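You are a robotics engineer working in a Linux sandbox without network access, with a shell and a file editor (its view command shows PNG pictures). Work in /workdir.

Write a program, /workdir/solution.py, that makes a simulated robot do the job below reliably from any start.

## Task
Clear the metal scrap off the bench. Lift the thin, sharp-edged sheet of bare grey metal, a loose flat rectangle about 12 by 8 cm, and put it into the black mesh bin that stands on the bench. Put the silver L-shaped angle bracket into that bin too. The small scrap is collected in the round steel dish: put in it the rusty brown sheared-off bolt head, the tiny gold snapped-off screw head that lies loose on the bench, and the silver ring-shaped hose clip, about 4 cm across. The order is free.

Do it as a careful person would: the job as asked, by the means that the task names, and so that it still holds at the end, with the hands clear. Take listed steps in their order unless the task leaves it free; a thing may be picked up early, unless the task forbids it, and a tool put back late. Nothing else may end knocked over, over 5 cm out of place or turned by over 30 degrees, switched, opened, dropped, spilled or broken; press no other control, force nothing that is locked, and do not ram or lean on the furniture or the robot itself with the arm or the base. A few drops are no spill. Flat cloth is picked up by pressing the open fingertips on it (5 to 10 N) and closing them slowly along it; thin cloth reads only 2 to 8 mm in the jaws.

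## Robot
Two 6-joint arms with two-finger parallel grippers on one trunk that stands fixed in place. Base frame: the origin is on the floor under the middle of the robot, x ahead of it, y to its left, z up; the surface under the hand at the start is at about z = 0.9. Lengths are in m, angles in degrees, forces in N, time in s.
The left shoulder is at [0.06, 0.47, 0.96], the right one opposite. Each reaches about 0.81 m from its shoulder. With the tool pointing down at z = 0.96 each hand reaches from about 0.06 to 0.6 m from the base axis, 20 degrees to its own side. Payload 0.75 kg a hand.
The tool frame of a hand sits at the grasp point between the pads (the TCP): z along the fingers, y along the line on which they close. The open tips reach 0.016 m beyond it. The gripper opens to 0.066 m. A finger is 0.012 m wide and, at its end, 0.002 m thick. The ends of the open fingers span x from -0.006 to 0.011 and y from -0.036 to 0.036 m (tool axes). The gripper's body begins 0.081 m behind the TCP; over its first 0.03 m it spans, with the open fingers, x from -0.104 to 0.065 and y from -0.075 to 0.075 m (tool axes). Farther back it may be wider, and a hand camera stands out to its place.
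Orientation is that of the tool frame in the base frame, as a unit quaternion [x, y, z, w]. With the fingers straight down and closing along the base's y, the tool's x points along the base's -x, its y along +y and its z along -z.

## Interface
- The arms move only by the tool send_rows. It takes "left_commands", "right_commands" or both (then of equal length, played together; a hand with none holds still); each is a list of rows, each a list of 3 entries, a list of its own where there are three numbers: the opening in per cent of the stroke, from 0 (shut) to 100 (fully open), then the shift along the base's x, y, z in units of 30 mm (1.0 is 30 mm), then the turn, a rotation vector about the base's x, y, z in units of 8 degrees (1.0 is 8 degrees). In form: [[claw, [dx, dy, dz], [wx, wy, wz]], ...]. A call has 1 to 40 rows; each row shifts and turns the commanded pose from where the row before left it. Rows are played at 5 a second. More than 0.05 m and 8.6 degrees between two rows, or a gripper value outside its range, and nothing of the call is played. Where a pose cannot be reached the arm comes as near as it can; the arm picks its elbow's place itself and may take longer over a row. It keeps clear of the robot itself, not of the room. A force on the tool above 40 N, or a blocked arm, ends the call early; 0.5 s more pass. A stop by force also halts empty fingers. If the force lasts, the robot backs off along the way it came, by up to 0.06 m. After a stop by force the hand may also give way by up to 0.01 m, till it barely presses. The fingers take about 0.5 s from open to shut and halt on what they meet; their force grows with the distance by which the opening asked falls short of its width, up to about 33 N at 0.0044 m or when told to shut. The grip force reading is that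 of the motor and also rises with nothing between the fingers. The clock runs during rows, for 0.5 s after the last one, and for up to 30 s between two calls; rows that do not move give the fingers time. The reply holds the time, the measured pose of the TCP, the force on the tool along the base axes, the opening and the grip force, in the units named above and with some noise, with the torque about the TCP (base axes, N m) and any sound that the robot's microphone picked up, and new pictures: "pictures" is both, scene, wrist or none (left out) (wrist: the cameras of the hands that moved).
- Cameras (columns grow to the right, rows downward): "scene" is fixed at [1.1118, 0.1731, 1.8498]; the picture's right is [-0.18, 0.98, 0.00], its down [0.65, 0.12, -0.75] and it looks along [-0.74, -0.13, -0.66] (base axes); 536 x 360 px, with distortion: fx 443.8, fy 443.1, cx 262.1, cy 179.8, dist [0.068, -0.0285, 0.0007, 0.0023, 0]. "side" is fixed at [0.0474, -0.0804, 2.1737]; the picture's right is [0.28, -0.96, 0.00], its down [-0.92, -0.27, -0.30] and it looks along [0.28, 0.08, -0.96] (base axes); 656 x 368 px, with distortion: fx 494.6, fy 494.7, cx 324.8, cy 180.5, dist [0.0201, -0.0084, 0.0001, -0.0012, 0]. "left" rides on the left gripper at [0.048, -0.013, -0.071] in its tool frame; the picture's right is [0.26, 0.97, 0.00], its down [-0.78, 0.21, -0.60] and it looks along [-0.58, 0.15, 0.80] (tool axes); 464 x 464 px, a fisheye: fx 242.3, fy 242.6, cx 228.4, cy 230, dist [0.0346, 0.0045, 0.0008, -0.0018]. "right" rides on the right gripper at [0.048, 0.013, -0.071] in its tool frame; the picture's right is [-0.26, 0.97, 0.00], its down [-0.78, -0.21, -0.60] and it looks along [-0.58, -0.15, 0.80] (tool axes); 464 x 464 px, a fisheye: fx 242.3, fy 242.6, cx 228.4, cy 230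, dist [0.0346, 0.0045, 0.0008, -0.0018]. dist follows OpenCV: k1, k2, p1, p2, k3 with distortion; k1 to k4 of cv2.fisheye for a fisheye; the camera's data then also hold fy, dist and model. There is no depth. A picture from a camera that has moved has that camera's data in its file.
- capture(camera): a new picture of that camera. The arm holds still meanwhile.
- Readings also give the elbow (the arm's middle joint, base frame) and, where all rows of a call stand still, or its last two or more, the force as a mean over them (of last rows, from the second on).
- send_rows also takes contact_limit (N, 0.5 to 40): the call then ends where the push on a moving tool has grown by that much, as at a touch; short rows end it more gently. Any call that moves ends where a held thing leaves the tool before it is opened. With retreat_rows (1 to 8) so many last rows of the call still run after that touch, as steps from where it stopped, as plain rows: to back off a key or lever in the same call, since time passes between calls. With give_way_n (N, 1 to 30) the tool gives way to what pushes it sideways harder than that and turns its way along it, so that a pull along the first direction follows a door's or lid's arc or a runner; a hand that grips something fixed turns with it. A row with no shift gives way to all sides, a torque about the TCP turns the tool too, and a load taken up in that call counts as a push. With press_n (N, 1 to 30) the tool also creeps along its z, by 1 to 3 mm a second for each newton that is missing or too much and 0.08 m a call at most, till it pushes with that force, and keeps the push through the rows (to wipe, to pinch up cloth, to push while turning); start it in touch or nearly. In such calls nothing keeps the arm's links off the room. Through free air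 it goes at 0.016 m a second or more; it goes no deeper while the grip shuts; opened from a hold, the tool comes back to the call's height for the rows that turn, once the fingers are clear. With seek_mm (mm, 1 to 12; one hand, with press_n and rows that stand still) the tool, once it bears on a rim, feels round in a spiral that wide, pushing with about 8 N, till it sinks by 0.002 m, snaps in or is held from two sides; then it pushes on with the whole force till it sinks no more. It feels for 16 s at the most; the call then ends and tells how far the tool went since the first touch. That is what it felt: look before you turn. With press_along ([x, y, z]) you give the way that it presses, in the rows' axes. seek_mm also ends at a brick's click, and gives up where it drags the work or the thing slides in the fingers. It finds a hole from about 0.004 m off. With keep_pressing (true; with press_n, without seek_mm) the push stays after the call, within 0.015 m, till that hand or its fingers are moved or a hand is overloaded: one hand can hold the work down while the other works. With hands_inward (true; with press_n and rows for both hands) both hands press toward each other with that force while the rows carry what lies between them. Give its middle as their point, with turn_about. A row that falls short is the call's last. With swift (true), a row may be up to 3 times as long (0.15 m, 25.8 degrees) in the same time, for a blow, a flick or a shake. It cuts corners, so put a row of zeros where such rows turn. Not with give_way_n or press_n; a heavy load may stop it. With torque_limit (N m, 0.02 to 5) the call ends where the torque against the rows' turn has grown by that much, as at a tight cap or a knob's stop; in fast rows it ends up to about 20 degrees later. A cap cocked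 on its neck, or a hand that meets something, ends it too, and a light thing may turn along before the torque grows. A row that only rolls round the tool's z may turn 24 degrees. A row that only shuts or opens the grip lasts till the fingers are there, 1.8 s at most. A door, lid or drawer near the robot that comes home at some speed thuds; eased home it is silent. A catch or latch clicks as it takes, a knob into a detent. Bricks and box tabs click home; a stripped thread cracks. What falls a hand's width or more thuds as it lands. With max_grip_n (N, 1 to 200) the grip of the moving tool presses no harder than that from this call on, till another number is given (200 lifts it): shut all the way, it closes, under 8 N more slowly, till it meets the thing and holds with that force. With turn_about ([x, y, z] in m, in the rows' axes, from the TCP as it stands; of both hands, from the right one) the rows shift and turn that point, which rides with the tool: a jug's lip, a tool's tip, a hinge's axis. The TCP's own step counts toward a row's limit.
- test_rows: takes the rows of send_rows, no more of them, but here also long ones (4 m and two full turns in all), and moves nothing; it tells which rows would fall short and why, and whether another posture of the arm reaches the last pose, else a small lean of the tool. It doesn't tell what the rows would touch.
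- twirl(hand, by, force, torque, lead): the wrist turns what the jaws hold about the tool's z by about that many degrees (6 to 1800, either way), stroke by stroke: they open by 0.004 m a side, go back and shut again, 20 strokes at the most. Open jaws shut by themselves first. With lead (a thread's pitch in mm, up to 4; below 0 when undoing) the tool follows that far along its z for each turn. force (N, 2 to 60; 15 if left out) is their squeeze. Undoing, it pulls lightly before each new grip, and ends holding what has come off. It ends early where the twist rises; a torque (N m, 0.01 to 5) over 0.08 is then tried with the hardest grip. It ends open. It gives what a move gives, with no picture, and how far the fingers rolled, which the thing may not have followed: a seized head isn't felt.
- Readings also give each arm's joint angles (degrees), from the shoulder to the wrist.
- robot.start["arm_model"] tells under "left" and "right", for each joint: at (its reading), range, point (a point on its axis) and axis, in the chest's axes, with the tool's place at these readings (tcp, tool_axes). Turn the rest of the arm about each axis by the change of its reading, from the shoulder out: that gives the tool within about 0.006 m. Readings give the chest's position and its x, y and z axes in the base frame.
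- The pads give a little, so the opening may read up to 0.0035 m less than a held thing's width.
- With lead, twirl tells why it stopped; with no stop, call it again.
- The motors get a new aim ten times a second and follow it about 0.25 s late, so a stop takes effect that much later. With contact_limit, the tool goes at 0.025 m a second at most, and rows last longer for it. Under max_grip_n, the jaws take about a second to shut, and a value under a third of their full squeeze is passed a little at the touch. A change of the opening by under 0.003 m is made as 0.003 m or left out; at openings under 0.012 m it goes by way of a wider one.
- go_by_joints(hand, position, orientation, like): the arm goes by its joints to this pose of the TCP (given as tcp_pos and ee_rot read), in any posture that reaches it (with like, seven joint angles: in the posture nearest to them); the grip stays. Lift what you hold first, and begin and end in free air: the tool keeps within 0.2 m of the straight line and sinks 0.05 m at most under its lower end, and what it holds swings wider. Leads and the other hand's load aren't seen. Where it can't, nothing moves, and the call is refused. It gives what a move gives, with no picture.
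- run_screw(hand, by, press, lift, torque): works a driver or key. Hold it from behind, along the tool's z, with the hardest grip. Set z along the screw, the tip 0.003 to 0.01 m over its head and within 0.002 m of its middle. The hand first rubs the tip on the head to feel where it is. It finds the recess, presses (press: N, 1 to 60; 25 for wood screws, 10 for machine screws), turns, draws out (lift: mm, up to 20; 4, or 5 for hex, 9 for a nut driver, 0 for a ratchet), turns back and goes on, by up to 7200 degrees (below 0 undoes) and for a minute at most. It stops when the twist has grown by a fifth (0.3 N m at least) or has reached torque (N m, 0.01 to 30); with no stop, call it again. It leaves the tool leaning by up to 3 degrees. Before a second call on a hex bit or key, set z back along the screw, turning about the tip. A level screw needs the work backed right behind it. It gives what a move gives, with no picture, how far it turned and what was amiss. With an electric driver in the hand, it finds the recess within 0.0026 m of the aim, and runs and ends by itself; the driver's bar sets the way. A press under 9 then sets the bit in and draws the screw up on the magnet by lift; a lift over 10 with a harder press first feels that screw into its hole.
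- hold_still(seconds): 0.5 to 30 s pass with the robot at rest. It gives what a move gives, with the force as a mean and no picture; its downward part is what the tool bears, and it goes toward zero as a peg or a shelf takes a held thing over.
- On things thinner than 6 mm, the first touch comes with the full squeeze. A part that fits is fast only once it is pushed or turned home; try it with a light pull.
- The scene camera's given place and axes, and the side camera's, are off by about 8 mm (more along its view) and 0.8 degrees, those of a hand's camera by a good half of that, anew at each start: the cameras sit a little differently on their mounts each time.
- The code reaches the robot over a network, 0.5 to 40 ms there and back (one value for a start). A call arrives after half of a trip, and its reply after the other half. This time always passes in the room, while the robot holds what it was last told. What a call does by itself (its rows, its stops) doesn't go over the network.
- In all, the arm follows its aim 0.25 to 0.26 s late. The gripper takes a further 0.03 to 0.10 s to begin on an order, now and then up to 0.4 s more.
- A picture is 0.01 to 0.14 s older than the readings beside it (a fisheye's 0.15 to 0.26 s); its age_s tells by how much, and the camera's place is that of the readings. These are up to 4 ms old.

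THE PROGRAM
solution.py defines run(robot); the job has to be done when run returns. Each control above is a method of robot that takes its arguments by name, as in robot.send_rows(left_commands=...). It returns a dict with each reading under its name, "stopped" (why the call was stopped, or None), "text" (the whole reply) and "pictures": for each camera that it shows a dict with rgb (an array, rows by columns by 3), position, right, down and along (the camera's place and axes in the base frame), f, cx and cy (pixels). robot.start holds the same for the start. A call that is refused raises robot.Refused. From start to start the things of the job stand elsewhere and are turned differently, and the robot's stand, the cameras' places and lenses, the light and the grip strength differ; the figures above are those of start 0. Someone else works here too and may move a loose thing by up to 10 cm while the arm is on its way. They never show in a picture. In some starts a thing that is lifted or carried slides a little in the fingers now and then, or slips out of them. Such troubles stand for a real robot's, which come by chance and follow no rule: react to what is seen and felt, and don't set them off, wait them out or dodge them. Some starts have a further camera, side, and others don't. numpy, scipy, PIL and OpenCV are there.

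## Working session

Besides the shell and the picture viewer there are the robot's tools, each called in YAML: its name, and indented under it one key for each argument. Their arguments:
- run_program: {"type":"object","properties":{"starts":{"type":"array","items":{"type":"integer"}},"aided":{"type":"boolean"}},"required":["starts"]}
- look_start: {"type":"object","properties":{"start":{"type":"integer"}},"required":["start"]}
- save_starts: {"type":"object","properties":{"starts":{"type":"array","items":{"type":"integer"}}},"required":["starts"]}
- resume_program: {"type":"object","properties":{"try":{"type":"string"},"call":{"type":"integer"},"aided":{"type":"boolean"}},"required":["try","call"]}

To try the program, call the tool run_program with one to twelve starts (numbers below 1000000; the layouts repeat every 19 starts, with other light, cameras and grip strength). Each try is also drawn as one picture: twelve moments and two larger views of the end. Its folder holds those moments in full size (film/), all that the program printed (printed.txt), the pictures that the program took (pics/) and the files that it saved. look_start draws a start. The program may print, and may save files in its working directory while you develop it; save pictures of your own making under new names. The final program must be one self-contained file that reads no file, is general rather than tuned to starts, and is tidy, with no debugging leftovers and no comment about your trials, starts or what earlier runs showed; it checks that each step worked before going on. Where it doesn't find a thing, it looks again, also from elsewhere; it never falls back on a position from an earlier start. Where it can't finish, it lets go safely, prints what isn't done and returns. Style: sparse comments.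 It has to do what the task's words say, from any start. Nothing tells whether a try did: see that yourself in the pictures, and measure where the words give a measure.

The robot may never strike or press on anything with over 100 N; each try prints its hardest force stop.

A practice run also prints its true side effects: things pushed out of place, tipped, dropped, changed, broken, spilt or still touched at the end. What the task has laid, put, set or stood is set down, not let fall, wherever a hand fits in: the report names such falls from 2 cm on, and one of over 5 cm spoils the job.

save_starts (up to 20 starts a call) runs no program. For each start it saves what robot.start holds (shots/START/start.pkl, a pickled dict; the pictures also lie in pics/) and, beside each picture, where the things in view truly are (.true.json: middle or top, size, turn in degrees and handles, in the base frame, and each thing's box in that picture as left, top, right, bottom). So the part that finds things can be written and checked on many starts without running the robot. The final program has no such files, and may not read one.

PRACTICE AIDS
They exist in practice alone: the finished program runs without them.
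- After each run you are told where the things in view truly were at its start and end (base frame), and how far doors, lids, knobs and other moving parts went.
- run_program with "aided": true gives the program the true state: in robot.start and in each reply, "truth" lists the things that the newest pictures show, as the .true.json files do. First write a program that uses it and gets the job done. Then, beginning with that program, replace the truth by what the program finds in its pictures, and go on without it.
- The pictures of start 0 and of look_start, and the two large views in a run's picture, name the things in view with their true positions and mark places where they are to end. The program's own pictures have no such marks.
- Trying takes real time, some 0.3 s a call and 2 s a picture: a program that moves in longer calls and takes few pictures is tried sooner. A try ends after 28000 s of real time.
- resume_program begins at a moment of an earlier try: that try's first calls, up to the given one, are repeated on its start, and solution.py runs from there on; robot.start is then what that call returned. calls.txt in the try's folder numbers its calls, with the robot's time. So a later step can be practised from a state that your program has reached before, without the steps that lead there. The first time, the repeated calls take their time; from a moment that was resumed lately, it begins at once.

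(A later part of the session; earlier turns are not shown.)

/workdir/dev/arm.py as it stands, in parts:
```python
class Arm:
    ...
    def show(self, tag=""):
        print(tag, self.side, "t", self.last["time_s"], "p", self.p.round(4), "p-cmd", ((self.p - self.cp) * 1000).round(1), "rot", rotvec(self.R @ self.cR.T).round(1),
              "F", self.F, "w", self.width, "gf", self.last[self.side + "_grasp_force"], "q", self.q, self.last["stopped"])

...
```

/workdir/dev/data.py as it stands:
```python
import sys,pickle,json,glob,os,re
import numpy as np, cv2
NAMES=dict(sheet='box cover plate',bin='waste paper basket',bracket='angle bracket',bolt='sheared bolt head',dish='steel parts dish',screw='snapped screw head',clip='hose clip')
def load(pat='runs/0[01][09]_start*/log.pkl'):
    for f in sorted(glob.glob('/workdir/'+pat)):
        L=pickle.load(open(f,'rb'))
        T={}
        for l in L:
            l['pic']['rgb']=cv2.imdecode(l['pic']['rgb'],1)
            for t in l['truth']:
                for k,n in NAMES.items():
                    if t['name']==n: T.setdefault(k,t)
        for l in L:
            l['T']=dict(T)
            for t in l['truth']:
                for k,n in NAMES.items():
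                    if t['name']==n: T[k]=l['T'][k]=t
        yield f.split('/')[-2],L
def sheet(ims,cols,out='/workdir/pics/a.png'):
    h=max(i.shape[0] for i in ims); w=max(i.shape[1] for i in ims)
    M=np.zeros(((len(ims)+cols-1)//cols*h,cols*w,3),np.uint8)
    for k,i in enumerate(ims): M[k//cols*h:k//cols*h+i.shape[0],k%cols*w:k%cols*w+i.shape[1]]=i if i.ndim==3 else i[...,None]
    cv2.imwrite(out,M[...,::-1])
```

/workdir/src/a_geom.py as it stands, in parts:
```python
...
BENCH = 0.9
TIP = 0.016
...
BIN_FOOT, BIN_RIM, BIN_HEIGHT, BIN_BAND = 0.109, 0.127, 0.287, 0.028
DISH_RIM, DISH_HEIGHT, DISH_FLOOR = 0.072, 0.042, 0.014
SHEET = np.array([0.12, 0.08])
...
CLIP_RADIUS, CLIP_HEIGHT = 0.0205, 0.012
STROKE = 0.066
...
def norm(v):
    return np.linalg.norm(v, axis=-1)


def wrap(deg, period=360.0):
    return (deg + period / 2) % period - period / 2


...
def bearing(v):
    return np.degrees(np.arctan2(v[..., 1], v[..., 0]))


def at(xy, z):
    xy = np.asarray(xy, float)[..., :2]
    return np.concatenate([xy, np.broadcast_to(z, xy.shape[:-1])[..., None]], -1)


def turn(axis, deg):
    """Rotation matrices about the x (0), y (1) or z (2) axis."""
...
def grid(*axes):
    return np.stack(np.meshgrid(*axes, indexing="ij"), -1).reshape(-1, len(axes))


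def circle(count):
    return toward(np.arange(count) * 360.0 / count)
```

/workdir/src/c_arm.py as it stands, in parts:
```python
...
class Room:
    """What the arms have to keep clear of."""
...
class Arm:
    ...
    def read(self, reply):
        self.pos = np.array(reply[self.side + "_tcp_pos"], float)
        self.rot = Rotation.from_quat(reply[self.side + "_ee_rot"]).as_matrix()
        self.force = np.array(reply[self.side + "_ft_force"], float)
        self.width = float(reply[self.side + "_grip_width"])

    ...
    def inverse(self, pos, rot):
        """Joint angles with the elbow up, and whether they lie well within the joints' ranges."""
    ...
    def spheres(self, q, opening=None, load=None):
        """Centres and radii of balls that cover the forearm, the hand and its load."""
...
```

```bash
cd /workdir; cat > dev/t8.py <<'E'
from data import *
for name,L in load():
    for i in range(1,len(L)):
        for k,t in L[i]['T'].items():
            d=np.linalg.norm(np.array(t['centre'])-L[i-1]['T'][k]['centre'])
            if d>0.005: print(name,k,'moved',round(d,3),'seen at',i,L[i]['tag'],[ (l['tag'],round(float(np.linalg.norm(l['p']-L[0]['T'][k]['centre'])),2),any(NAMES[k]==t['name'] for t in l['truth'])) for l in L[max(0,i-3):i+1]])
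E
python3 dev/t8.py
cat > src/b_see.py <<'E'

# ---------------------------------------------------------------- pictures

WOOD_TINT = np.array([0.19, 0.28])
FINGER = np.array([[x * s, y, z] for s in (-1, 1) for x, y, z in (
    (0.008, 0, 0.017), (0.008, 0.004, 0.017), (0.03, 0, -0.04), (0.03, 0.024, -0.036))])
FINGER_CORNER = np.array([[0.0075, -STROKE / 2, TIP], [0.0075, STROKE / 2, TIP]])


class Camera:
    def __init__(self, picture):
        self.pos = np.array(picture["position"], float)
        u, _, vt = np.linalg.svd(np.array([picture["right"], picture["down"], picture["along"]], float).T)
        self.axes = u @ vt
        self.focus = np.array([picture["f"], picture.get("fy", picture["f"])], float)
        self.middle = np.array([picture["cx"], picture["cy"]], float)
        self.dist = np.r_[picture.get("dist", []), np.zeros(5)][:5]
        self.fisheye = picture.get("model") == "fisheye"

    def project(self, pts):
        x, y, z = np.moveaxis((pts - self.pos) @ self.axes, -1, 0)
        k = self.dist
        if self.fisheye:
            r = np.hypot(x, y) + 1e-9
            t = np.arctan2(r, z)
            t2 = t * t
            s = t * (1 + t2 * (k[0] + t2 * (k[1] + t2 * (k[2] + t2 * k[3])))) / r
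            plane, seen = np.stack([x * s, y * s], -1), t < 1.5
        else:
            x, y = x / np.maximum(z, 1e-3), y / np.maximum(z, 1e-3)
            r2 = np.minimum(x * x + y * y, 2.0)
            s = 1 + r2 * (k[0] + r2 * (k[1] + r2 * k[4]))
            plane = np.stack([x * s + 2 * k[2] * x * y + k[3] * (r2 + 2 * x * x),
                              y * s + 2 * k[3] * x * y + k[2] * (r2 + 2 * y * y)], -1)
            seen = r2 < 1.5
        return np.where(seen[..., None], plane * self.focus + self.middle, -1000.0)


class View(Camera):
    """A picture as maps of how it differs from the bench's wood: light, grey, gold and metal."""

    def __init__(self, picture, room, hand=None, mount=np.zeros(3), balls=()):
        super().__init__(picture)
        self.room, self.hand = room, hand
        rgb = np.asarray(picture["rgb"], np.float32)[..., :3]
        hidden = np.zeros(rgb.shape[:2], np.uint8)
        if hand is not None:
            self.pos = self.pos + hand[1] @ mount
            self.hide_fingers(hidden, *hand)
        for centre, radius in balls:
            u, v = self.project(centre)
            cv2.circle(hidden, (int(u), int(v)), int(self.focus[0] * radius / norm(centre - self.pos)) + 2, 1, -1)
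        self.clear = (hidden == 0).astype(np.float32)
        soft = np.log(cv2.GaussianBlur(rgb, (0, 0), 0.8) + 4.0)
        self.light = np.log(cv2.GaussianBlur(rgb, (0, 0), 0.5).mean(-1) + 4.0)
        red, yellow = soft[..., 0] - soft[..., 1], soft[..., 1] - soft[..., 2]
        top = at(grid(np.arange(room.edge + 0.04, 0.7, 0.01), np.arange(-0.7, 0.7, 0.01)), BENCH)
        samples = np.stack([self.sample(m, top) for m in (red, yellow, self.light)], -1)
        wood = samples[(np.abs(samples[:, :2] - WOOD_TINT) < 0.13).all(-1)]
        wood = np.median(wood, 0) if len(wood) > 40 else np.r_[WOOD_TINT, 4.9]
        self.light = self.light - np.float32(wood[2])
        red, yellow = red - np.float32(wood[0]), yellow - np.float32(wood[1])
        a, b = (WOOD_TINT / (WOOD_TINT @ WOOD_TINT)).tolist()
        self.tint = -(red * a + yellow * b)
        self.grey = ramp(self.tint, 0.25, 0.75)
        self.gold = yellow - red
        self.metal = self.grey * ramp(self.light, -0.55, -0.2)
        self.dark = ramp(-self.light, 0.25, 0.7)

    def hide_fingers(self, hidden, pos, rot, width):
        rows, cols = np.indices(hidden.shape)
        hidden[np.hypot(cols - self.middle[0], rows - self.middle[1]) > 1.08 * self.focus[0]] = 1
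        hidden[rows > self.middle[1] + 0.62 * self.focus[1]] = 1
        t = np.linspace(0, 1, 6)[:, None, None, None]
        hull = (FINGER[:, None] * t + FINGER[None] * (1 - t)).reshape(-1, 3) + [0, width / 2, 0]
        for side in (-1, 1):
            outline = cv2.convexHull(self.project(pos + (hull * [1, side, 1]) @ rot.T).astype(np.int32))
            cv2.fillConvexPoly(hidden, outline, 1)
            cv2.polylines(hidden, [outline], True, 1, 5)

    def sample(self, layer, pts):
        """The layer's values where the points show; NaN where they are hidden or out of the picture."""
        return self.lookup(layer, self.project(pts))

    def lookup(self, layer, uv):
        count = uv[..., 0].size
        flat = np.resize(uv.reshape(-1, 2), (-(-count // 1024) * 1024, 2)).reshape(-1, 1024, 2).astype(np.float32)
        values, clear = (cv2.remap(m, flat, None, cv2.INTER_LINEAR) for m in (layer, self.clear))
        return np.where(clear > 0.99, values, np.nan).ravel()[:count].reshape(uv.shape[:-1])

    def pixel_size(self, pts):
        """Rough length on the bench that one pixel covers there."""
        reach = norm(pts - self.pos)
        return reach / self.focus[0] * np.sqrt(reach / np.maximum(self.pos[2] - pts[..., 2], 0.01))


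def ramp(values, low, high):
    return np.clip((values - low) / (high - low), 0, 1)


def behind_bin(room, eye, pts):
    """Whether the line of sight to the points passes through the bin."""
    if room.bin is None:
        return np.zeros(pts.shape[:-1], bool)
    ray = pts - eye
    first = np.clip((eye[2] - BENCH - BIN_HEIGHT) / np.maximum(-ray[..., 2], 1e-6), 0, 1)
    t = np.clip(ray[..., :2] @ (room.bin - eye[:2]) / (norm(ray[..., :2]) ** 2 + 1e-9), first, 1)
    nearest = eye + t[..., None] * ray
    return norm(nearest[..., :2] - room.bin) < BIN_FOOT + (BIN_RIM - BIN_FOOT) * (nearest[..., 2] - BENCH) / BIN_HEIGHT


def mean_seen(values, least=0.5):
    """Mean over the last axis, discounted where less than the given share of it was seen."""
    seen = np.isfinite(values).sum(-1)
    return np.nansum(values, -1) / np.maximum(seen, least * values.shape[-1])


def climb(score, start, steps, rounds=4):
    """Pattern search; score takes rows of parameters."""
    best, steps = np.array(start, float), np.array(steps, float)
    moves = grid(*[(0, -1, 1) if s else (0,) for s in steps])
    for _ in range(rounds):
        for _ in range(8):
            values = score(best + moves * steps)
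            pick = int(np.argmax(values))
            best = best + moves[pick] * steps
            if pick == 0:
                break
        steps /= 2
    return best, float(values[pick])


def peaks(places, values, apart, count):
    order, chosen = np.argsort(-values), []
    while len(order) and len(chosen) < count:
        chosen.append(order[0])
        order = order[norm(places[order, :2] - places[order[0], :2]) > apart]
    return chosen


def area(near, span, step):
    ticks = np.arange(-span, span + step / 2, step)
    return np.asarray(near)[:2] + grid(ticks, ticks)


def camera_mount(picture, pos, rot, brightest):
    """How far the hand's camera sits from its given place, from where the open fingertips show."""
    cam = Camera(picture)
    corners = pos + FINGER_CORNER @ rot.T
    seen = []
    for corner in corners:
        here, middle, back = cam.project(np.array([corner, corners.mean(0), corner - 0.012 * rot[:, 0]]))
        outward = (middle - here) / norm(middle - here) + (here - back) / norm(here - back)
        patch = cv2.resize(cv2.getRectSubPix(brightest, (71, 71), tuple(here.tolist())), None, fx=3, fy=3)
        low, high = np.percentile(patch, [2, 75])
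        if high < 2 * low + 10:
            return None
        labels, count = ndimage.label(patch < low + 0.4 * (high - low))
        finger = np.argwhere(labels == 1 + np.argmax(np.bincount(labels.ravel())[1:]))[:, ::-1]
        seen.append(here + (finger[np.argsort(finger @ outward)[-5:]].mean(0) - 106) / 3)
    fit = optimize.least_squares(lambda d: (cam.project(corners - rot @ d) - seen).ravel(), np.zeros(3), x_scale=0.001)
    return fit.x if np.abs(fit.fun).max() < 4 and norm(fit.x) < 0.025 else None

E
cat > src/b_things.py <<'E'

# ---------------------------------------------------------------- finding things

class Sighting:
    """A thing's place as one picture shows it; quality runs up to about 1, doubt is in metres."""

    def __init__(self, view, xy, quality, yaw=0.0, lie=None):
        self.xy, self.quality, self.yaw, self.lie = np.array(xy[:2], float), quality, yaw, lie
        self.doubt = 0.02 if view.hand is None else 0.003 + 0.06 * norm(at(xy, BENCH) - view.hand[0])


def find_edge(view, near_y, span, x_range=(0.17, 0.42)):
    """The bench's near edge as its x at near_y, its slope and a quality."""
    ys = np.linspace(-span, span, 60)
    wood = (1 - view.grey) * ramp(view.light, -0.6, -0.25)

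    def score(p, gap):
        line = np.stack([p[:, :1] + p[:, 1:] * ys, np.broadcast_to(near_y + ys, (len(p), len(ys)))], -1)
        inner, outer = (view.project(at(line + [s * gap, 0], BENCH)) for s in (1, -1))
        step = ramp(view.lookup(view.light, inner) - view.lookup(view.light, outer), 0, 0.35)
        step = np.maximum(step, view.lookup(view.grey - view.metal, outer))
        return mean_seen(view.lookup(wood, inner) * step, 0.4)

    gap = max(0.003, 1.5 * view.pixel_size(np.array([view.room.edge, near_y, BENCH])))
    tried = grid(np.arange(*x_range, gap * 0.7), np.arange(-0.2, 0.21, 0.7 * gap / span))
    best, quality = climb(lambda p: score(p, gap), tried[np.argmax(score(tried, gap))], [gap / 2, gap / span / 2], 2)
    best, _ = climb(lambda p: score(p, gap / 4), best, [gap / 3, gap / span / 3], 3)
    return best[0], best[1], quality


def find_bin(view, near, span):
    ring = circle(48)

    def score(p, gap):
        centre = p[:, None, :2]
        far = ((centre + BIN_FOOT * ring - view.pos[:2]) * ring).sum(-1) > 0
        z = BENCH + BIN_BAND * far + p[:, 2:]
        inner, outer = (view.sample(view.dark, at(centre + (BIN_FOOT + s * gap) * ring, z)) for s in (-1, 1))
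        foot = mean_seen(inner - outer, 0.4)
        z = np.broadcast_to(BENCH + BIN_HEIGHT + p[:, 2:], far.shape)
        inner, on, outer = (view.sample(view.light, at(centre + (BIN_RIM + s * 0.012) * ring, z)) for s in (-1, 0, 1))
        rim = mean_seen(ramp(np.minimum(inner, outer) - on, 0, 0.4), 0.4)
        return foot + rim * (view.hand is None or view.pos[2] > BENCH + BIN_HEIGHT + 0.04)

    tried = at(area(near, span, 0.008), 0.0)
    tried = tried[tried[:, 0] > view.room.edge + BIN_FOOT - 0.02]
    tried = tried[mean_seen(view.sample(view.dark, at(tried[:, None, :2] + 0.07 * circle(8), BENCH))
                            - 0.5, 0.1) >= 0]
    if not len(tried):
        return None
    fits = [climb(lambda p: score(p, 0.005), tried[i], [0.005, 0.005, 0.005], 3)
            for i in peaks(tried, score(tried, 0.01), 0.03, 4)]
    best, quality = max(fits, key=lambda f: f[1] - 3 * abs(f[0][2]))
    return Sighting(view, best, quality) if quality > 0.55 and abs(best[2]) < 0.05 else None


def find_dish(view, near, span):
    ring = circle(40)

    def score(p, gap):
        z = np.broadcast_to(BENCH + DISH_HEIGHT + p[:, 2:], (len(p), len(ring)))
        core, inner, outer = (view.sample(view.grey, at(p[:, None, :2] + r * ring, z))
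                              for r in (0.04, DISH_RIM - gap, DISH_RIM + gap))
        return mean_seen(inner - outer, 0.55) * mean_seen(core, 0.2)

    tried = at(area(near, span, 0.007), 0.0)
    tried = tried[tried[:, 0] > view.room.edge + 0.04]
    if view.room.bin is not None:
        tried = tried[norm(tried[:, :2] - view.room.bin) > BIN_FOOT + 0.03]
    if not len(tried):
        return None
    gap = max(0.003, 1.5 * view.pixel_size(at(near, BENCH)))
    fits = [climb(lambda p: score(p, min(gap, 0.008)), tried[i], [0.004, 0.004, 0.004 * (view.hand is not None)], 3)
            for i in peaks(tried, score(tried, 0.009), 0.03, 3)]
    best, quality = max(fits, key=lambda f: f[1])
    return Sighting(view, best, quality) if quality > 0.62 and abs(best[2]) < 0.03 else None


def sheet_outline(p, inset):
    """Points round the sheet for rows of x, y, height above the bench and yaw."""
    a, b = SHEET / 2 - inset
    long, short = np.linspace(-0.85, 0.85, 12), np.linspace(-0.8, 0.8, 8)
    flat = np.vstack([np.c_[a * long, np.full(12, s * b)] for s in (-1, 1)]
                     + [np.c_[np.full(8, s * a), b * short] for s in (-1, 1)])
    return p[:, None, :3] + at(flat, BENCH + 0.002) @ np.swapaxes(turn(2, p[:, 3]), -1, -2)


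def find_sheet(view, near, span):
    def score(p, gap):
        inner, outer = (view.sample(view.metal, sheet_outline(p, s * gap)) for s in (1, -1))
        return mean_seen(inner - outer, 0.65)

    places = area(near, span, 0.008)
    places = places[mean_seen(view.sample(view.metal, at(places[:, None] + 0.028 * circle(8), BENCH))) > 0.8]
    places = places[places[:, 0] > view.room.edge - 0.03]
    if not len(places):
        return None
    tried = np.array([[x, y, 0, yaw] for x, y in places for yaw in range(0, 180, 10)], float)
    fits = []
    for i in peaks(tried, score(tried, 0.008), 0.03, 3):
        gap = max(0.0015, 1.2 * view.pixel_size(at(tried[i], BENCH)))
        steps = np.array([0.003, 0.003, 0.003 * (view.hand is not None), 3])
        rough, _ = climb(lambda p: score(p, 2 * gap) + score(p, gap), tried[i], steps, 2)
        fine, _ = climb(lambda p: score(p, gap) + score(p, gap / 2), rough, steps / 2, 3)
        fits.append((fine, score(fine[None], 2 * gap)[0]))
    best, quality = max(fits, key=lambda f: f[1])
    if quality < 0.72 or abs(best[2]) > 0.04:
        return None
    sheet = Sighting(view, best, quality, wrap(best[3], 180))
    sheet.rise = best[2]
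    return sheet


def top_layers(view, near, span, step, z, layers):
    """The layers seen from straight above, with NaN off the bench and behind the bin."""
    places = area(near, span, step)
    side = int(round(math.sqrt(len(places))))
    pts = at(places, z).reshape(side, side, 3)
    uv = view.project(pts)
    uv[behind_bin(view.room, view.pos, pts) | (view.pixel_size(pts) > 0.003)] = -1000.0
    return pts[..., :2], [view.lookup(layer, uv) for layer in layers]


def ring_mean(layer, step, inner, outer):
    size = int(outer / step) + 1
    r = norm(grid(*[np.arange(-size, size + 1)] * 2)).reshape(2 * size + 1, -1) * step
    kernel = ((r >= inner) & (r <= outer)).astype(np.float32)
    kernel /= kernel.sum()
    total, seen = (cv2.filter2D(m.astype(np.float32), -1, kernel, borderType=cv2.BORDER_CONSTANT)
                   for m in (np.nan_to_num(layer), np.isfinite(layer)))
    return np.where(seen > 0.5, total / np.maximum(seen, 0.5), np.nan)


def strongest(places, response, least, count=8):
    strong = np.nan_to_num(response, nan=-9) > least
    return [places[strong][i] for i in peaks(places[strong], response[strong], 0.015, count)]


def around(view, layer, xy, z, radii, count=24):
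    """The layer's values on circles round a place, one row for each radius."""
    return view.sample(layer, at(xy + np.array(radii)[:, None, None] * circle(count), z))


def share(condition, values):
    return condition.sum() / max(np.isfinite(values).sum(), 1)


def find_screw(view, near, span, floor=BENCH):
    z, step, found = floor + 0.003, 0.001, []
    places, (gold, tint) = top_layers(view, near, span, step, z, (view.gold, view.tint))
    yellow = np.where(tint < 0.5, gold, np.minimum(gold, 0))
    for xy in strongest(places, ring_mean(yellow, step, 0, 0.004) - ring_mean(np.maximum(yellow, 0), step, 0.01, 0.016), 0.1):
        close = norm(places - xy) < 0.009
        peak = np.nanpercentile(yellow[close], 92)
        blob = close & (yellow > peak / 2)
        beyond = around(view, view.gold, xy, z, (0.012, 0.016, 0.022))
        size = blob.sum() * step ** 2
        if peak > 0.19 and 3.5e-5 < size < 1.9e-4 and share(beyond > peak / 2, beyond) < 0.06:
            found.append(Sighting(view, places[blob].mean(0), min(1.0, peak / 0.3)))
    return found


def find_bolt(view, near, span, floor=BENCH):
    z, step, found = floor + 0.005, 0.001, []
    places, (light,) = top_layers(view, near, span, step, z, (view.light,))
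    for xy in strongest(places, ring_mean(light, step, 0.01, 0.014) - ring_mean(light, step, 0, 0.006), 0.18, 25):
        core = [np.nanmedian(np.r_[around(view, m, xy, z, (0.001, 0.003, 0.0045)).ravel(), 0])
                for m in (view.light, view.tint, view.gold)]
        outer, grey = (around(view, m, xy, z, (0.0125, 0.015)) for m in (view.light, view.grey))
        if np.isfinite(outer).mean() < 0.5:
            continue
        backdrop = np.nanmedian(outer)
        depth = backdrop - core[0]
        if not (0.25 < depth < 1.3 and core[1] < 0.6 and core[2] < 0.06):
            continue
        labels, _ = ndimage.label((norm(places - xy) < 0.014) & (light < backdrop - 0.55 * depth))
        blob = ndimage.binary_fill_holes(labels == 1 + np.argmax(np.r_[np.bincount(labels.ravel())[1:], 0]))
        size = blob.sum() * step ** 2
        apart = share(outer > backdrop - 0.45 * depth, outer)
        on_wood = floor > BENCH or share(grey < 0.5, grey) > 0.55
        if 0.9e-4 < size < 3.2e-4 and apart > 0.8 and on_wood:
            found.append(Sighting(view, places[blob].mean(0), min(1.0, depth / 0.45) * apart))
            found[-1].info = np.round([depth, core[1], core[2], size * 1e4, apart], 2)
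    return found


def find_clip(view, near, span, floor=BENCH):
    z, step, found = floor + CLIP_HEIGHT, 0.001, []
    places, (light, tint) = top_layers(view, near, span, step, z, (view.light, view.tint))
    line = sum(w * np.abs(ring_mean(m, step, 0, 0.001) - ring_mean(m, step, 0, 0.004)) for m, w in ((light, 1), (tint, 0.4)))
    line = np.minimum(line, 0.15)
    response = ring_mean(line, step, CLIP_RADIUS - 0.002, CLIP_RADIUS + 0.002) - ring_mean(line, step, 0, 0.013)
    ring = circle(40)
    for xy in strongest(places, response, 0.02):
        gap = max(0.002, 1.6 * view.pixel_size(at(xy, z)))

        def ridge(p):
            radii = p[:, 2, None, None] + np.array([-gap, 0, gap])[:, None]
            uv = view.project(at(p[:, None, None, :2] + radii[..., None] * ring, z))
            layers = view.lookup(view.light, uv) + 0.5 * view.lookup(view.tint, uv)
            return ramp(layers[:, 1] - np.maximum(layers[:, 0], layers[:, 2]), -0.05, 0.3)

        best, quality = climb(lambda p: mean_seen(ridge(p), 0.7), [*xy, CLIP_RADIUS], [0.001, 0.001, 0.0005], 3)
        hole = around(view, view.grey, best[:2], z, (0.004, 0.009))
        if quality > 0.35 and abs(best[2] - CLIP_RADIUS) < 0.003 and (floor > BENCH or share(hole < 0.5, hole) > 0.8):
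            housing = np.nan_to_num(around(view, view.metal, best[:2], z - 0.004, (0.024, 0.026, 0.028), 40)).sum(0)
            yaw = bearing(ring[np.argmax(ndimage.gaussian_filter1d(housing, 2, mode="wrap"))])
            found.append(Sighting(view, best, quality, float(yaw)))
            found[-1].info = np.round([quality, best[2] * 1000], 2)
    return found

E
cat > dev/t9.py <<'E'
from data import *
import time,warnings
exec(''.join(open('/workdir/src/'+f).read() for f in('a_geom.py','b_see.py','b_things.py','c_arm.py')))
np.set_printoptions(suppress=True,linewidth=200,precision=3)
for s in range(19):
    d=pickle.load(open(f'/workdir/shots/{s}/start.pkl','rb'))
    T={}
    for f in glob.glob(f'/workdir/shots/{s}/pics/*.true.json'):
        for t in json.load(open(f))['things']: T[t['name']]=t
    T={k:np.array(T[n]['centre'][:2]) for k,n in NAMES.items()}
    class Rb: start=d
    room=Room(); arms=[Arm(Rb,x,room) for x in('left','right')]
    balls=[b for a in arms for b in zip(*a.spheres(a.inverse(a.pos,a.rot)[0]))]
    o=''
    for cam in('scene','side'):
        t0=time.time(); room.bin=None
        v=View(d['pictures'][cam],room,balls=balls)
        e=find_edge(v,0,0.5)
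        o+=' | %s edge %+.0f q%.2f'%(cam,(e[0]-T['sheet'][0]+0.13)*1000,e[2])
        for k,f in(('bin',find_bin),('dish',find_dish),('sheet',find_sheet)):
            r=f(v,np.array([0.2,0]),0.6) if 1 else None
            o+=' %s '%k+('--' if r is None else '%.0f q%.2f'%(norm(r.xy-T[k])*1000,r.quality))
            if k=='bin' and r: room.bin=r.xy
        o+=' %.1fs'%(time.time()-t0)
    print(s,o)
E
python3 dev/t9.py
```

```text
010_start20 bracket moved 0.061 seen at 4 bracket [('survey', 0.31, True), ('survey', 0.22, True), ('survey', 0.23, True), ('bracket', 0.08, True)]
010_start20 bracket moved 0.03 seen at 5 bracket [('survey', 0.22, True), ('survey', 0.23, True), ('bracket', 0.08, True), ('bracket', 0.08, True)]
010_start20 bracket moved 0.091 seen at 8 start [('bracket', 0.08, True), ('bracket', 0.07, True), ('plate', 0.12, True), ('start', 0.84, True)]
010_start20 bracket moved 0.091 seen at 9 survey [('bracket', 0.07, True), ('plate', 0.12, True), ('start', 0.84, True), ('survey', 0.75, True)]
010_start29 bracket moved 0.065 seen at 4 bracket [('survey', 0.39, True), ('survey', 0.27, True), ('survey', 0.23, True), ('bracket', 0.08, True)]
010_start29 bracket moved 0.065 seen at 8 start [('bracket', 0.08, True), ('bracket', 0.07, True), ('plate', 0.16, True), ('start', 0.77, True)]
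010_start29 bracket moved 0.065 seen at 9 survey [('bracket', 0.07, True), ('plate', 0.16, True), ('start', 0.77, True), ('survey', 0.68, True)]
010_start35 dish moved 0.099 seen at 13 bolt [('survey', 0.26, True), ('survey', 0.29, True), ('dish', 0.08, True), ('bolt', 0.17, True)]
0  | scene edge -6 q0.96 bin 14 q1.09 dish 13 q0.90 sheet 15 q0.85 0.5s | side edge +1 q1.00 bin 14 q1.09 dish 13 q0.70 sheet 12 q1.00 0.4s
1  | scene edge -8 q0.95 bin 6 q1.23 dish 7 q0.68 sheet 7 q1.00 0.4s | side edge +16 q0.99 bin 30 q1.12 dish 15 q0.80 sheet 22 q1.00 0.3s
2  | scene edge +9 q1.00 bin 18 q1.29 dish 12 q0.82 sheet 15 q1.00 0.4s | side edge -2 q0.98 bin -- dish 5 q0.72 sheet 7 q1.00 0.4s
3  | scene edge -12 q0.91 bin 10 q1.54 dish 4 q0.86 sheet 15 q0.99 0.3s | side edge -2 q0.97 bin -- dish 3 q0.64 sheet 3 q1.00 0.5s
4  | scene edge +12 q1.00 bin 27 q1.38 dish -- sheet 24 q1.00 0.4s | side edge -11 q0.97 bin -- dish 3 q0.66 sheet 10 q0.92 0.4s
5  | scene edge -2 q1.00 bin 15 q1.45 dish 2 q0.83 sheet 4 q1.00 0.4s | side edge +5 q0.99 bin -- dish 10 q0.86 sheet 5 q1.00 0.4s
6  | scene edge +13 q1.00 bin 24 q1.19 dish 16 q0.77 sheet 22 q0.92 0.4s | side edge -3 q0.99 bin -- dish -- sheet 5 q0.85 0.5s
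7  | scene edge -9 q0.90 bin 23 q1.22 dish 12 q0.70 sheet 20 q1.00 0.4s | side edge +1 q0.97 bin -- dish 7 q0.64 sheet 3 q0.92 0.6s
8  | scene edge -2 q0.94 bin 12 q1.37 dish 5 q0.68 sheet 6 q0.91 0.4s | side edge -1 q1.00 bin 12 q1.21 dish 1 q0.72 sheet 7 q1.00 0.4s
9  | scene edge +24 q1.00 bin 23 q0.95 dish 38 q0.69 sheet 22 q1.00 0.3s | side edge -4 q0.99 bin -- dish 3 q0.72 sheet 1 q1.00 0.4s
10  | scene edge -15 q1.00 bin 7 q1.37 dish 5 q0.73 sheet 17 q1.00 0.3s | side edge +1 q0.98 bin -- dish 4 q0.66 sheet 2 q1.00 0.4s
11  | scene edge +1 q0.91 bin 20 q1.00 dish 18 q0.94 sheet 23 q1.00 0.3s | side edge -2 q0.97 bin 8 q0.90 dish 5 q0.76 sheet 1 q1.00 0.3s
12  | scene edge +27 q0.97 bin 9 q1.13 dish 22 q0.92 sheet 28 q0.91 0.4s | side edge -8 q1.00 bin -- dish 13 q0.81 sheet 16 q1.00 0.4s
13  | scene edge -3 q1.00 bin 4 q1.24 dish 11 q0.68 sheet 11 q0.99 0.3s | side edge -1 q1.00 bin 7 q1.04 dish 6 q0.81 sheet 8 q1.00 0.4s
14  | scene edge +2 q0.94 bin 5 q1.29 dish 16 q0.86 sheet 26 q1.00 0.4s | side edge -7 q1.00 bin 1 q1.15 dish 5 q0.78 sheet 7 q1.00 0.4s
15  | scene edge +2 q0.95 bin 9 q1.30 dish 22 q0.79 sheet 25 q1.00 0.4s | side edge +1 q1.00 bin -- dish 6 q0.73 sheet 9 q1.00 0.4s
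16  | scene edge -16 q1.00 bin 14 q1.09 dish 14 q0.70 sheet -- 0.4s | side edge -14 q1.00 bin 11 q1.18 dish 13 q0.84 sheet 15 q1.00 0.3s
17  | scene edge +5 q0.90 bin 14 q1.58 dish 23 q0.84 sheet 29 q0.95 0.4s | side edge -11 q0.99 bin 13 q1.15 dish 14 q0.82 sheet 14 q1.00 0.4s
18  | scene edge +15 q1.00 bin 32 q1.19 dish 20 q0.67 sheet 17 q1.00 0.4s | side edge +1 q0.98 bin 16 q0.89 dish 11 q0.65 sheet 14 q1.00 0.4s
```

```bash
cd /workdir && ls && wc -l src/* && cat src/a_geom.py src/c_arm.py
```

```text
dev
pics
runs
shots
solution.py
src
start0
tab.py
   74 src/a_geom.py
  163 src/b_see.py
  211 src/b_things.py
  213 src/c_arm.py
  661 total
"""Clears the metal scrap off the bench: sheet and bracket into the bin, small parts into the dish."""
import itertools
import math

import cv2
import numpy as np
from scipy import ndimage, optimize
from scipy.spatial.transform import Rotation

BENCH = 0.9
TIP = 0.016
STAND_TOP, STAND_FRONT = 0.833, 0.185
BIN_FOOT, BIN_RIM, BIN_HEIGHT, BIN_BAND = 0.109, 0.127, 0.287, 0.028
DISH_RIM, DISH_HEIGHT, DISH_FLOOR = 0.072, 0.042, 0.014
SHEET = np.array([0.12, 0.08])
LEG, LEG_WIDTH = 0.05, 0.035
CLIP_RADIUS, CLIP_HEIGHT = 0.0205, 0.012
STROKE = 0.066
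UP = np.array([0.0, 0.0, 1.0])


class Setback(Exception):
    """A step did not work out; the thing has to be looked for and tried again."""


def norm(v):
    return np.linalg.norm(v, axis=-1)


def wrap(deg, period=360.0):
    return (deg + period / 2) % period - period / 2


def toward(deg):
    a = np.radians(deg)
    return np.stack([np.cos(a), np.sin(a)], -1)


def bearing(v):
    return np.degrees(np.arctan2(v[..., 1], v[..., 0]))


def at(xy, z):
    xy = np.asarray(xy, float)[..., :2]
    return np.concatenate([xy, np.broadcast_to(z, xy.shape[:-1])[..., None]], -1)


def turn(axis, deg):
    """Rotation matrices about the x (0), y (1) or z (2) axis."""
    a = np.radians(deg)
    i, j = (axis + 1) % 3, (axis + 2) % 3
    m = np.zeros(np.shape(a) + (3, 3))
    m[..., axis, axis] = 1
    m[..., i, i] = m[..., j, j] = np.cos(a)
    m[..., j, i], m[..., i, j] = np.sin(a), -np.sin(a)
    return m


def turn_between(old, new):
    return np.degrees(Rotation.from_matrix(new @ old.T).as_rotvec())


def tool_frame(heading, lean=0.0, roll=0.0):
    """Fingers down, then leaning to point along the heading, then rolled about their own axis."""
    return turn(2, heading) @ turn(1, 180.0 - lean) @ turn(2, roll)


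def grid(*axes):
    return np.stack(np.meshgrid(*axes, indexing="ij"), -1).reshape(-1, len(axes))


def circle(count):
    return toward(np.arange(count) * 360.0 / count)


# ---------------------------------------------------------------- arms

class Room:
    """What the arms have to keep clear of."""

    def __init__(self):
        self.bin = None
        self.dish = None
        self.edge = STAND_FRONT + 0.05
        self.lumps = {}

    def bin_gap(self, pts):
        if self.bin is None:
            return np.full(pts.shape[:-1], 1.0)
        here = np.stack([norm(pts[..., :2] - self.bin) - BIN_FOOT, pts[..., 2] - BENCH], -1)
        wall = np.array([BIN_RIM - BIN_FOOT, BIN_HEIGHT])
        along = np.clip(here @ wall / (wall @ wall), 0, 1)
        return norm(here - along[..., None] * wall) - 0.004

    def low_gap(self, pts, skip=()):
        """Distance to the dish and to what lies about, each taken as an upright cylinder."""
        lumps = dict(self.lumps)
        if self.dish is not None:
            lumps["dish"] = (self.dish, DISH_RIM + 0.003, DISH_HEIGHT)
        gap = np.full(pts.shape[:-1], 1.0)
        for name, (xy, radius, height) in lumps.items():
            if name not in skip:
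                gap = np.minimum(gap, corner_gap(norm(pts[..., :2] - xy) - radius, pts[..., 2] - BENCH - height))
        return gap

    def top_gap(self, pts):
        bench = corner_gap(self.edge - pts[..., 0], pts[..., 2] - BENCH)
        stand = corner_gap(pts[..., 0] - STAND_FRONT, pts[..., 2] - STAND_TOP)
        return np.minimum(bench, stand)


def corner_gap(a, b):
    return np.where((a > 0) & (b > 0), np.hypot(a, b), np.maximum(a, b))


class Arm:
    LIMITS = np.array([[-150, 150], [-98, 66], [10, 170], [-160, 160], [12, 122], [-162, 162]], float)
    BODY = np.array([
        [0.017, 0.06, -0.09, 0.02], [-0.017, 0.06, -0.09, 0.02], [0.017, -0.06, -0.09, 0.02],
        [-0.017, -0.06, -0.09, 0.02], [0, 0.025, -0.09, 0.034], [0, -0.025, -0.09, 0.034],
        [0.046, 0, -0.08, 0.023], [-0.098, 0.014, -0.117, 0.02], [-0.098, -0.014, -0.117, 0.02],
        [-0.06, 0, -0.128, 0.026], [0, 0, -0.13, 0.036], [0, 0, -0.165, 0.042], [0, 0, -0.2, 0.043]])
    NO_LOAD = np.zeros((0, 4))

    def __init__(self, robot, side, room):
        self.robot, self.side, self.room = robot, side, room
        model = robot.start["arm_model"][side]
        joints = np.array(model["point"], float)
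        upper = joints[3] - joints[1]
        self.shoulder = joints[1] + robot.start["chest position"]
        self.lengths = norm(upper), norm(joints[5] - joints[3]), norm(model["tcp"] - joints[5])
        self.crank = math.degrees(math.atan2(upper[0], upper[2])) - model["at"][1]
        self.other = None
        self.claw = 100.0
        self.load = self.NO_LOAD
        self.read(robot.start)
        self.aim, self.aim_rot = self.pos.copy(), self.rot.copy()
        self.home = self.pos.copy(), self.rot.copy()

    def read(self, reply):
        self.pos = np.array(reply[self.side + "_tcp_pos"], float)
        self.rot = Rotation.from_quat(reply[self.side + "_ee_rot"]).as_matrix()
        self.force = np.array(reply[self.side + "_ft_force"], float)
        self.width = float(reply[self.side + "_grip_width"])

    def heading_to(self, xy):
        return float(bearing(xy[:2] - self.shoulder[:2]))

    def forward(self, q):
        """Elbow, wrist, TCP and tool axes for rows of joint angles."""
        waist = turn(2, q[..., 0])
        elbow = self.shoulder + self.lengths[0] * (waist @ turn(1, q[..., 1] + self.crank))[..., 2]
        fore = waist @ turn(1, q[..., 1] + q[..., 2])
        wrist = elbow + self.lengths[1] * fore[..., 2]
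        rot = fore @ turn(2, q[..., 3]) @ turn(1, q[..., 4]) @ turn(2, q[..., 5])
        return elbow, wrist, wrist + self.lengths[2] * rot[..., 2], rot

    def inverse(self, pos, rot):
        """Joint angles with the elbow up, and whether they lie well within the joints' ranges."""
        a, b, c = self.lengths
        w = pos - c * rot[..., 2] - self.shoulder
        d = norm(w)
        bend = np.arccos(np.clip((d * d - a * a - b * b) / (2 * a * b), -1, 1))
        upper = np.arctan2(norm(w[..., :2]), w[..., 2]) - np.arctan2(b * np.sin(bend), a + b * np.cos(bend))
        waist, fore = bearing(w), np.degrees(upper + bend)
        m = np.swapaxes(turn(2, waist) @ turn(1, fore), -1, -2) @ rot
        lift = np.degrees(upper) - self.crank
        q = np.stack([waist, lift, fore - lift, bearing(m[..., 2]),
                      np.degrees(np.arccos(np.clip(m[..., 2, 2], -1, 1))),
                      np.degrees(np.arctan2(m[..., 2, 1], -m[..., 2, 0]))], -1)
        return q, self.within(q) & (d < a + b - 0.008) & (norm(w[..., :2]) > 0.09)

    def within(self, q):
        return np.all((q >= self.LIMITS[:, 0]) & (q <= self.LIMITS[:, 1]), -1)

    def spheres(self, q, opening=None, load=None):
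        """Centres and radii of balls that cover the forearm, the hand and its load."""
        half = (self.width if opening is None else opening) / 2
        fingers = [[0, s * (half + y), z, r] for s in (-1, 1)
                   for y, z, r in ((0.001, 0.01, 0.007), (0.004, -0.01, 0.013), (0.012, -0.042, 0.026))]
        hand = np.vstack([fingers, self.BODY, self.load if load is None else load])
        elbow, wrist, pos, rot = self.forward(q)
        steps = np.linspace(0, 0.88, 8)[:, None]
        fore = elbow[..., None, :] + steps * (wrist - elbow)[..., None, :]
        centres = np.concatenate([pos[..., None, :] + hand[:, :3] @ np.swapaxes(rot, -1, -2), fore], -2)
        return centres, np.concatenate([hand[:, 3], np.full(len(steps), 0.035)])

    def gaps(self, q, opening=None, load=None, skip=()):
        """Free space toward the bin, the low things, and the bench and stand."""
        pts, radii = self.spheres(q, opening, load)
        room = self.room
        return np.stack([(g - radii).min(-1) for g in
                         (room.bin_gap(pts), room.low_gap(pts, skip), room.top_gap(pts))], -1)

    def room_to_move(self, q):
        tcp = self.forward(q)[2]
        apart = norm(tcp - self.other.pos) - 0.24
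        over_bench = tcp[..., 0] - self.room.edge if len(self.load) else np.ones_like(apart)
        return np.concatenate([self.gaps(q), apart[..., None], over_bench[..., None]], -1)

    def plan(self, goal):
        """Joint-space corners of a short free path, by way of up to two resting postures."""
        start = self.inverse(self.aim, self.aim_rot)[0]
        ends = self.room_to_move(np.array([start, goal]))
        reach, height, lean, heading = grid([0.22, 0.32, 0.42, 0.5], [1.0, 1.08, 1.2, 1.33], [0, 30, 65],
                                            np.linspace(start[0], goal[0], 5).tolist()
                                            + [start[0] - 20, start[0] + 20, goal[0] - 20, goal[0] + 20]).T
        vias, ok = self.inverse(at(self.shoulder[:2] + reach[:, None] * toward(heading), height),
                                tool_frame(heading, lean))
        vias = vias[ok]
        vias = np.vstack([np.c_[vias[:, :5], np.full(len(vias), roll)] for roll in (start[5], goal[5])])

        def cost(a, b):
            return norm((a - b) * [1, 1, 1, 0.5, 0.5, 0.2])

        for margin in (0.045, 0.03, 0.018):
            wanted = np.array([margin, 0.03, 0.03, 0.03, 0.04])

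            def free(a, b, gap_a, gap_b):
                t = np.linspace(0, 1, int(cost(a, b) / 2.0) + 3)[:, None]
                ease = np.clip(cost(a, b) * np.array([t, 1 - t]) / 25.0 - 0.4, 0, 1)
                need = np.minimum(*(np.minimum(g, wanted) * (1 - e) + wanted * e for g, e in zip((gap_a, gap_b), ease)))
                return np.all(self.room_to_move(a + t * (b - a)) >= need - 0.004)

            if free(start, goal, *ends):
                return [start, goal]
            open_vias = vias[np.all(self.room_to_move(vias) >= wanted, -1)]
            open_vias = open_vias[np.argsort(cost(start, open_vias) + cost(open_vias, goal))][:250]
            first, last = [], []
            for via in open_vias:
                out, back = free(start, via, ends[0], wanted), free(via, goal, wanted, ends[1])
                if out and back:
                    return [start, via, goal]
                first += [via] * bool(out)
                last += [via] * bool(back)
            pairs = sorted(itertools.product(first[:30], last[:30]),
                           key=lambda v: cost(start, v[0]) + cost(*v) + cost(v[1], goal))
            for a, b in pairs[:300]:
                if free(a, b, wanted, wanted):
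                    return [start, a, b, goal]
        raise Setback("no free path for the %s arm" % self.side)

    def play(self, poses):
        """Sends the poses as rows, then a row of rest."""
        poses = list(poses)
        poses.append(poses[-1])
        for i in range(0, len(poses), 40):
            rows = []
            for pos, rot in poses[i:i + 40]:
                rows.append([self.claw, ((pos - self.aim) / 0.03).tolist(),
                             (turn_between(self.aim_rot, rot) / 8.0).tolist()])
                self.aim, self.aim_rot = pos, rot
            reply = self.robot.send_rows(**{self.side + "_commands": rows})
            self.read(reply)
            if reply["stopped"]:
                self.aim, self.aim_rot = self.pos.copy(), self.rot.copy()
                raise Setback("the %s arm was stopped: %s" % (self.side, reply["stopped"]))
        return reply

    def follow(self, corners, step=0.03):
        poses = []
        for a, b in zip(corners, corners[1:]):
            _, _, pos, rot = self.forward(np.linspace(a, b, 25))
            swing = max(norm(turn_between(r0, r1)) for r0, r1 in zip(rot, rot[1:]))
            count = math.ceil(24 * max(norm(np.diff(pos, axis=0)).max() / step, swing / 7.0, 0.01))
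            _, _, pos, rot = self.forward(np.linspace(a, b, count + 1)[1:])
            poses += list(zip(pos, rot)) + [(pos[-1], rot[-1])]
        self.play(poses[:-1])

    def travel(self, pos, rot):
        self.follow(self.plan(self.inverse(np.asarray(pos, float), rot)[0]), 0.022 if len(self.load) else 0.03)

    def shift(self, by, step=0.015):
        """Moves the aim along a straight line."""
        count = max(1, math.ceil(norm(by) / step))
        self.play((self.aim + np.asarray(by) * (i + 1) / count, self.aim_rot) for i in range(count))

    def settle(self, pos, tolerance=0.002, tries=3):
        """Works the soft arm to a place by its readings."""
        for _ in range(tries):
            if norm(pos - self.pos) > tolerance:
                self.shift(pos - self.pos)

    def jaws(self, opening):
        self.claw = float(np.clip(100.0 * opening / STROKE, 0, 100))
        return self.play([(self.aim, self.aim_rot)] * 3)
```

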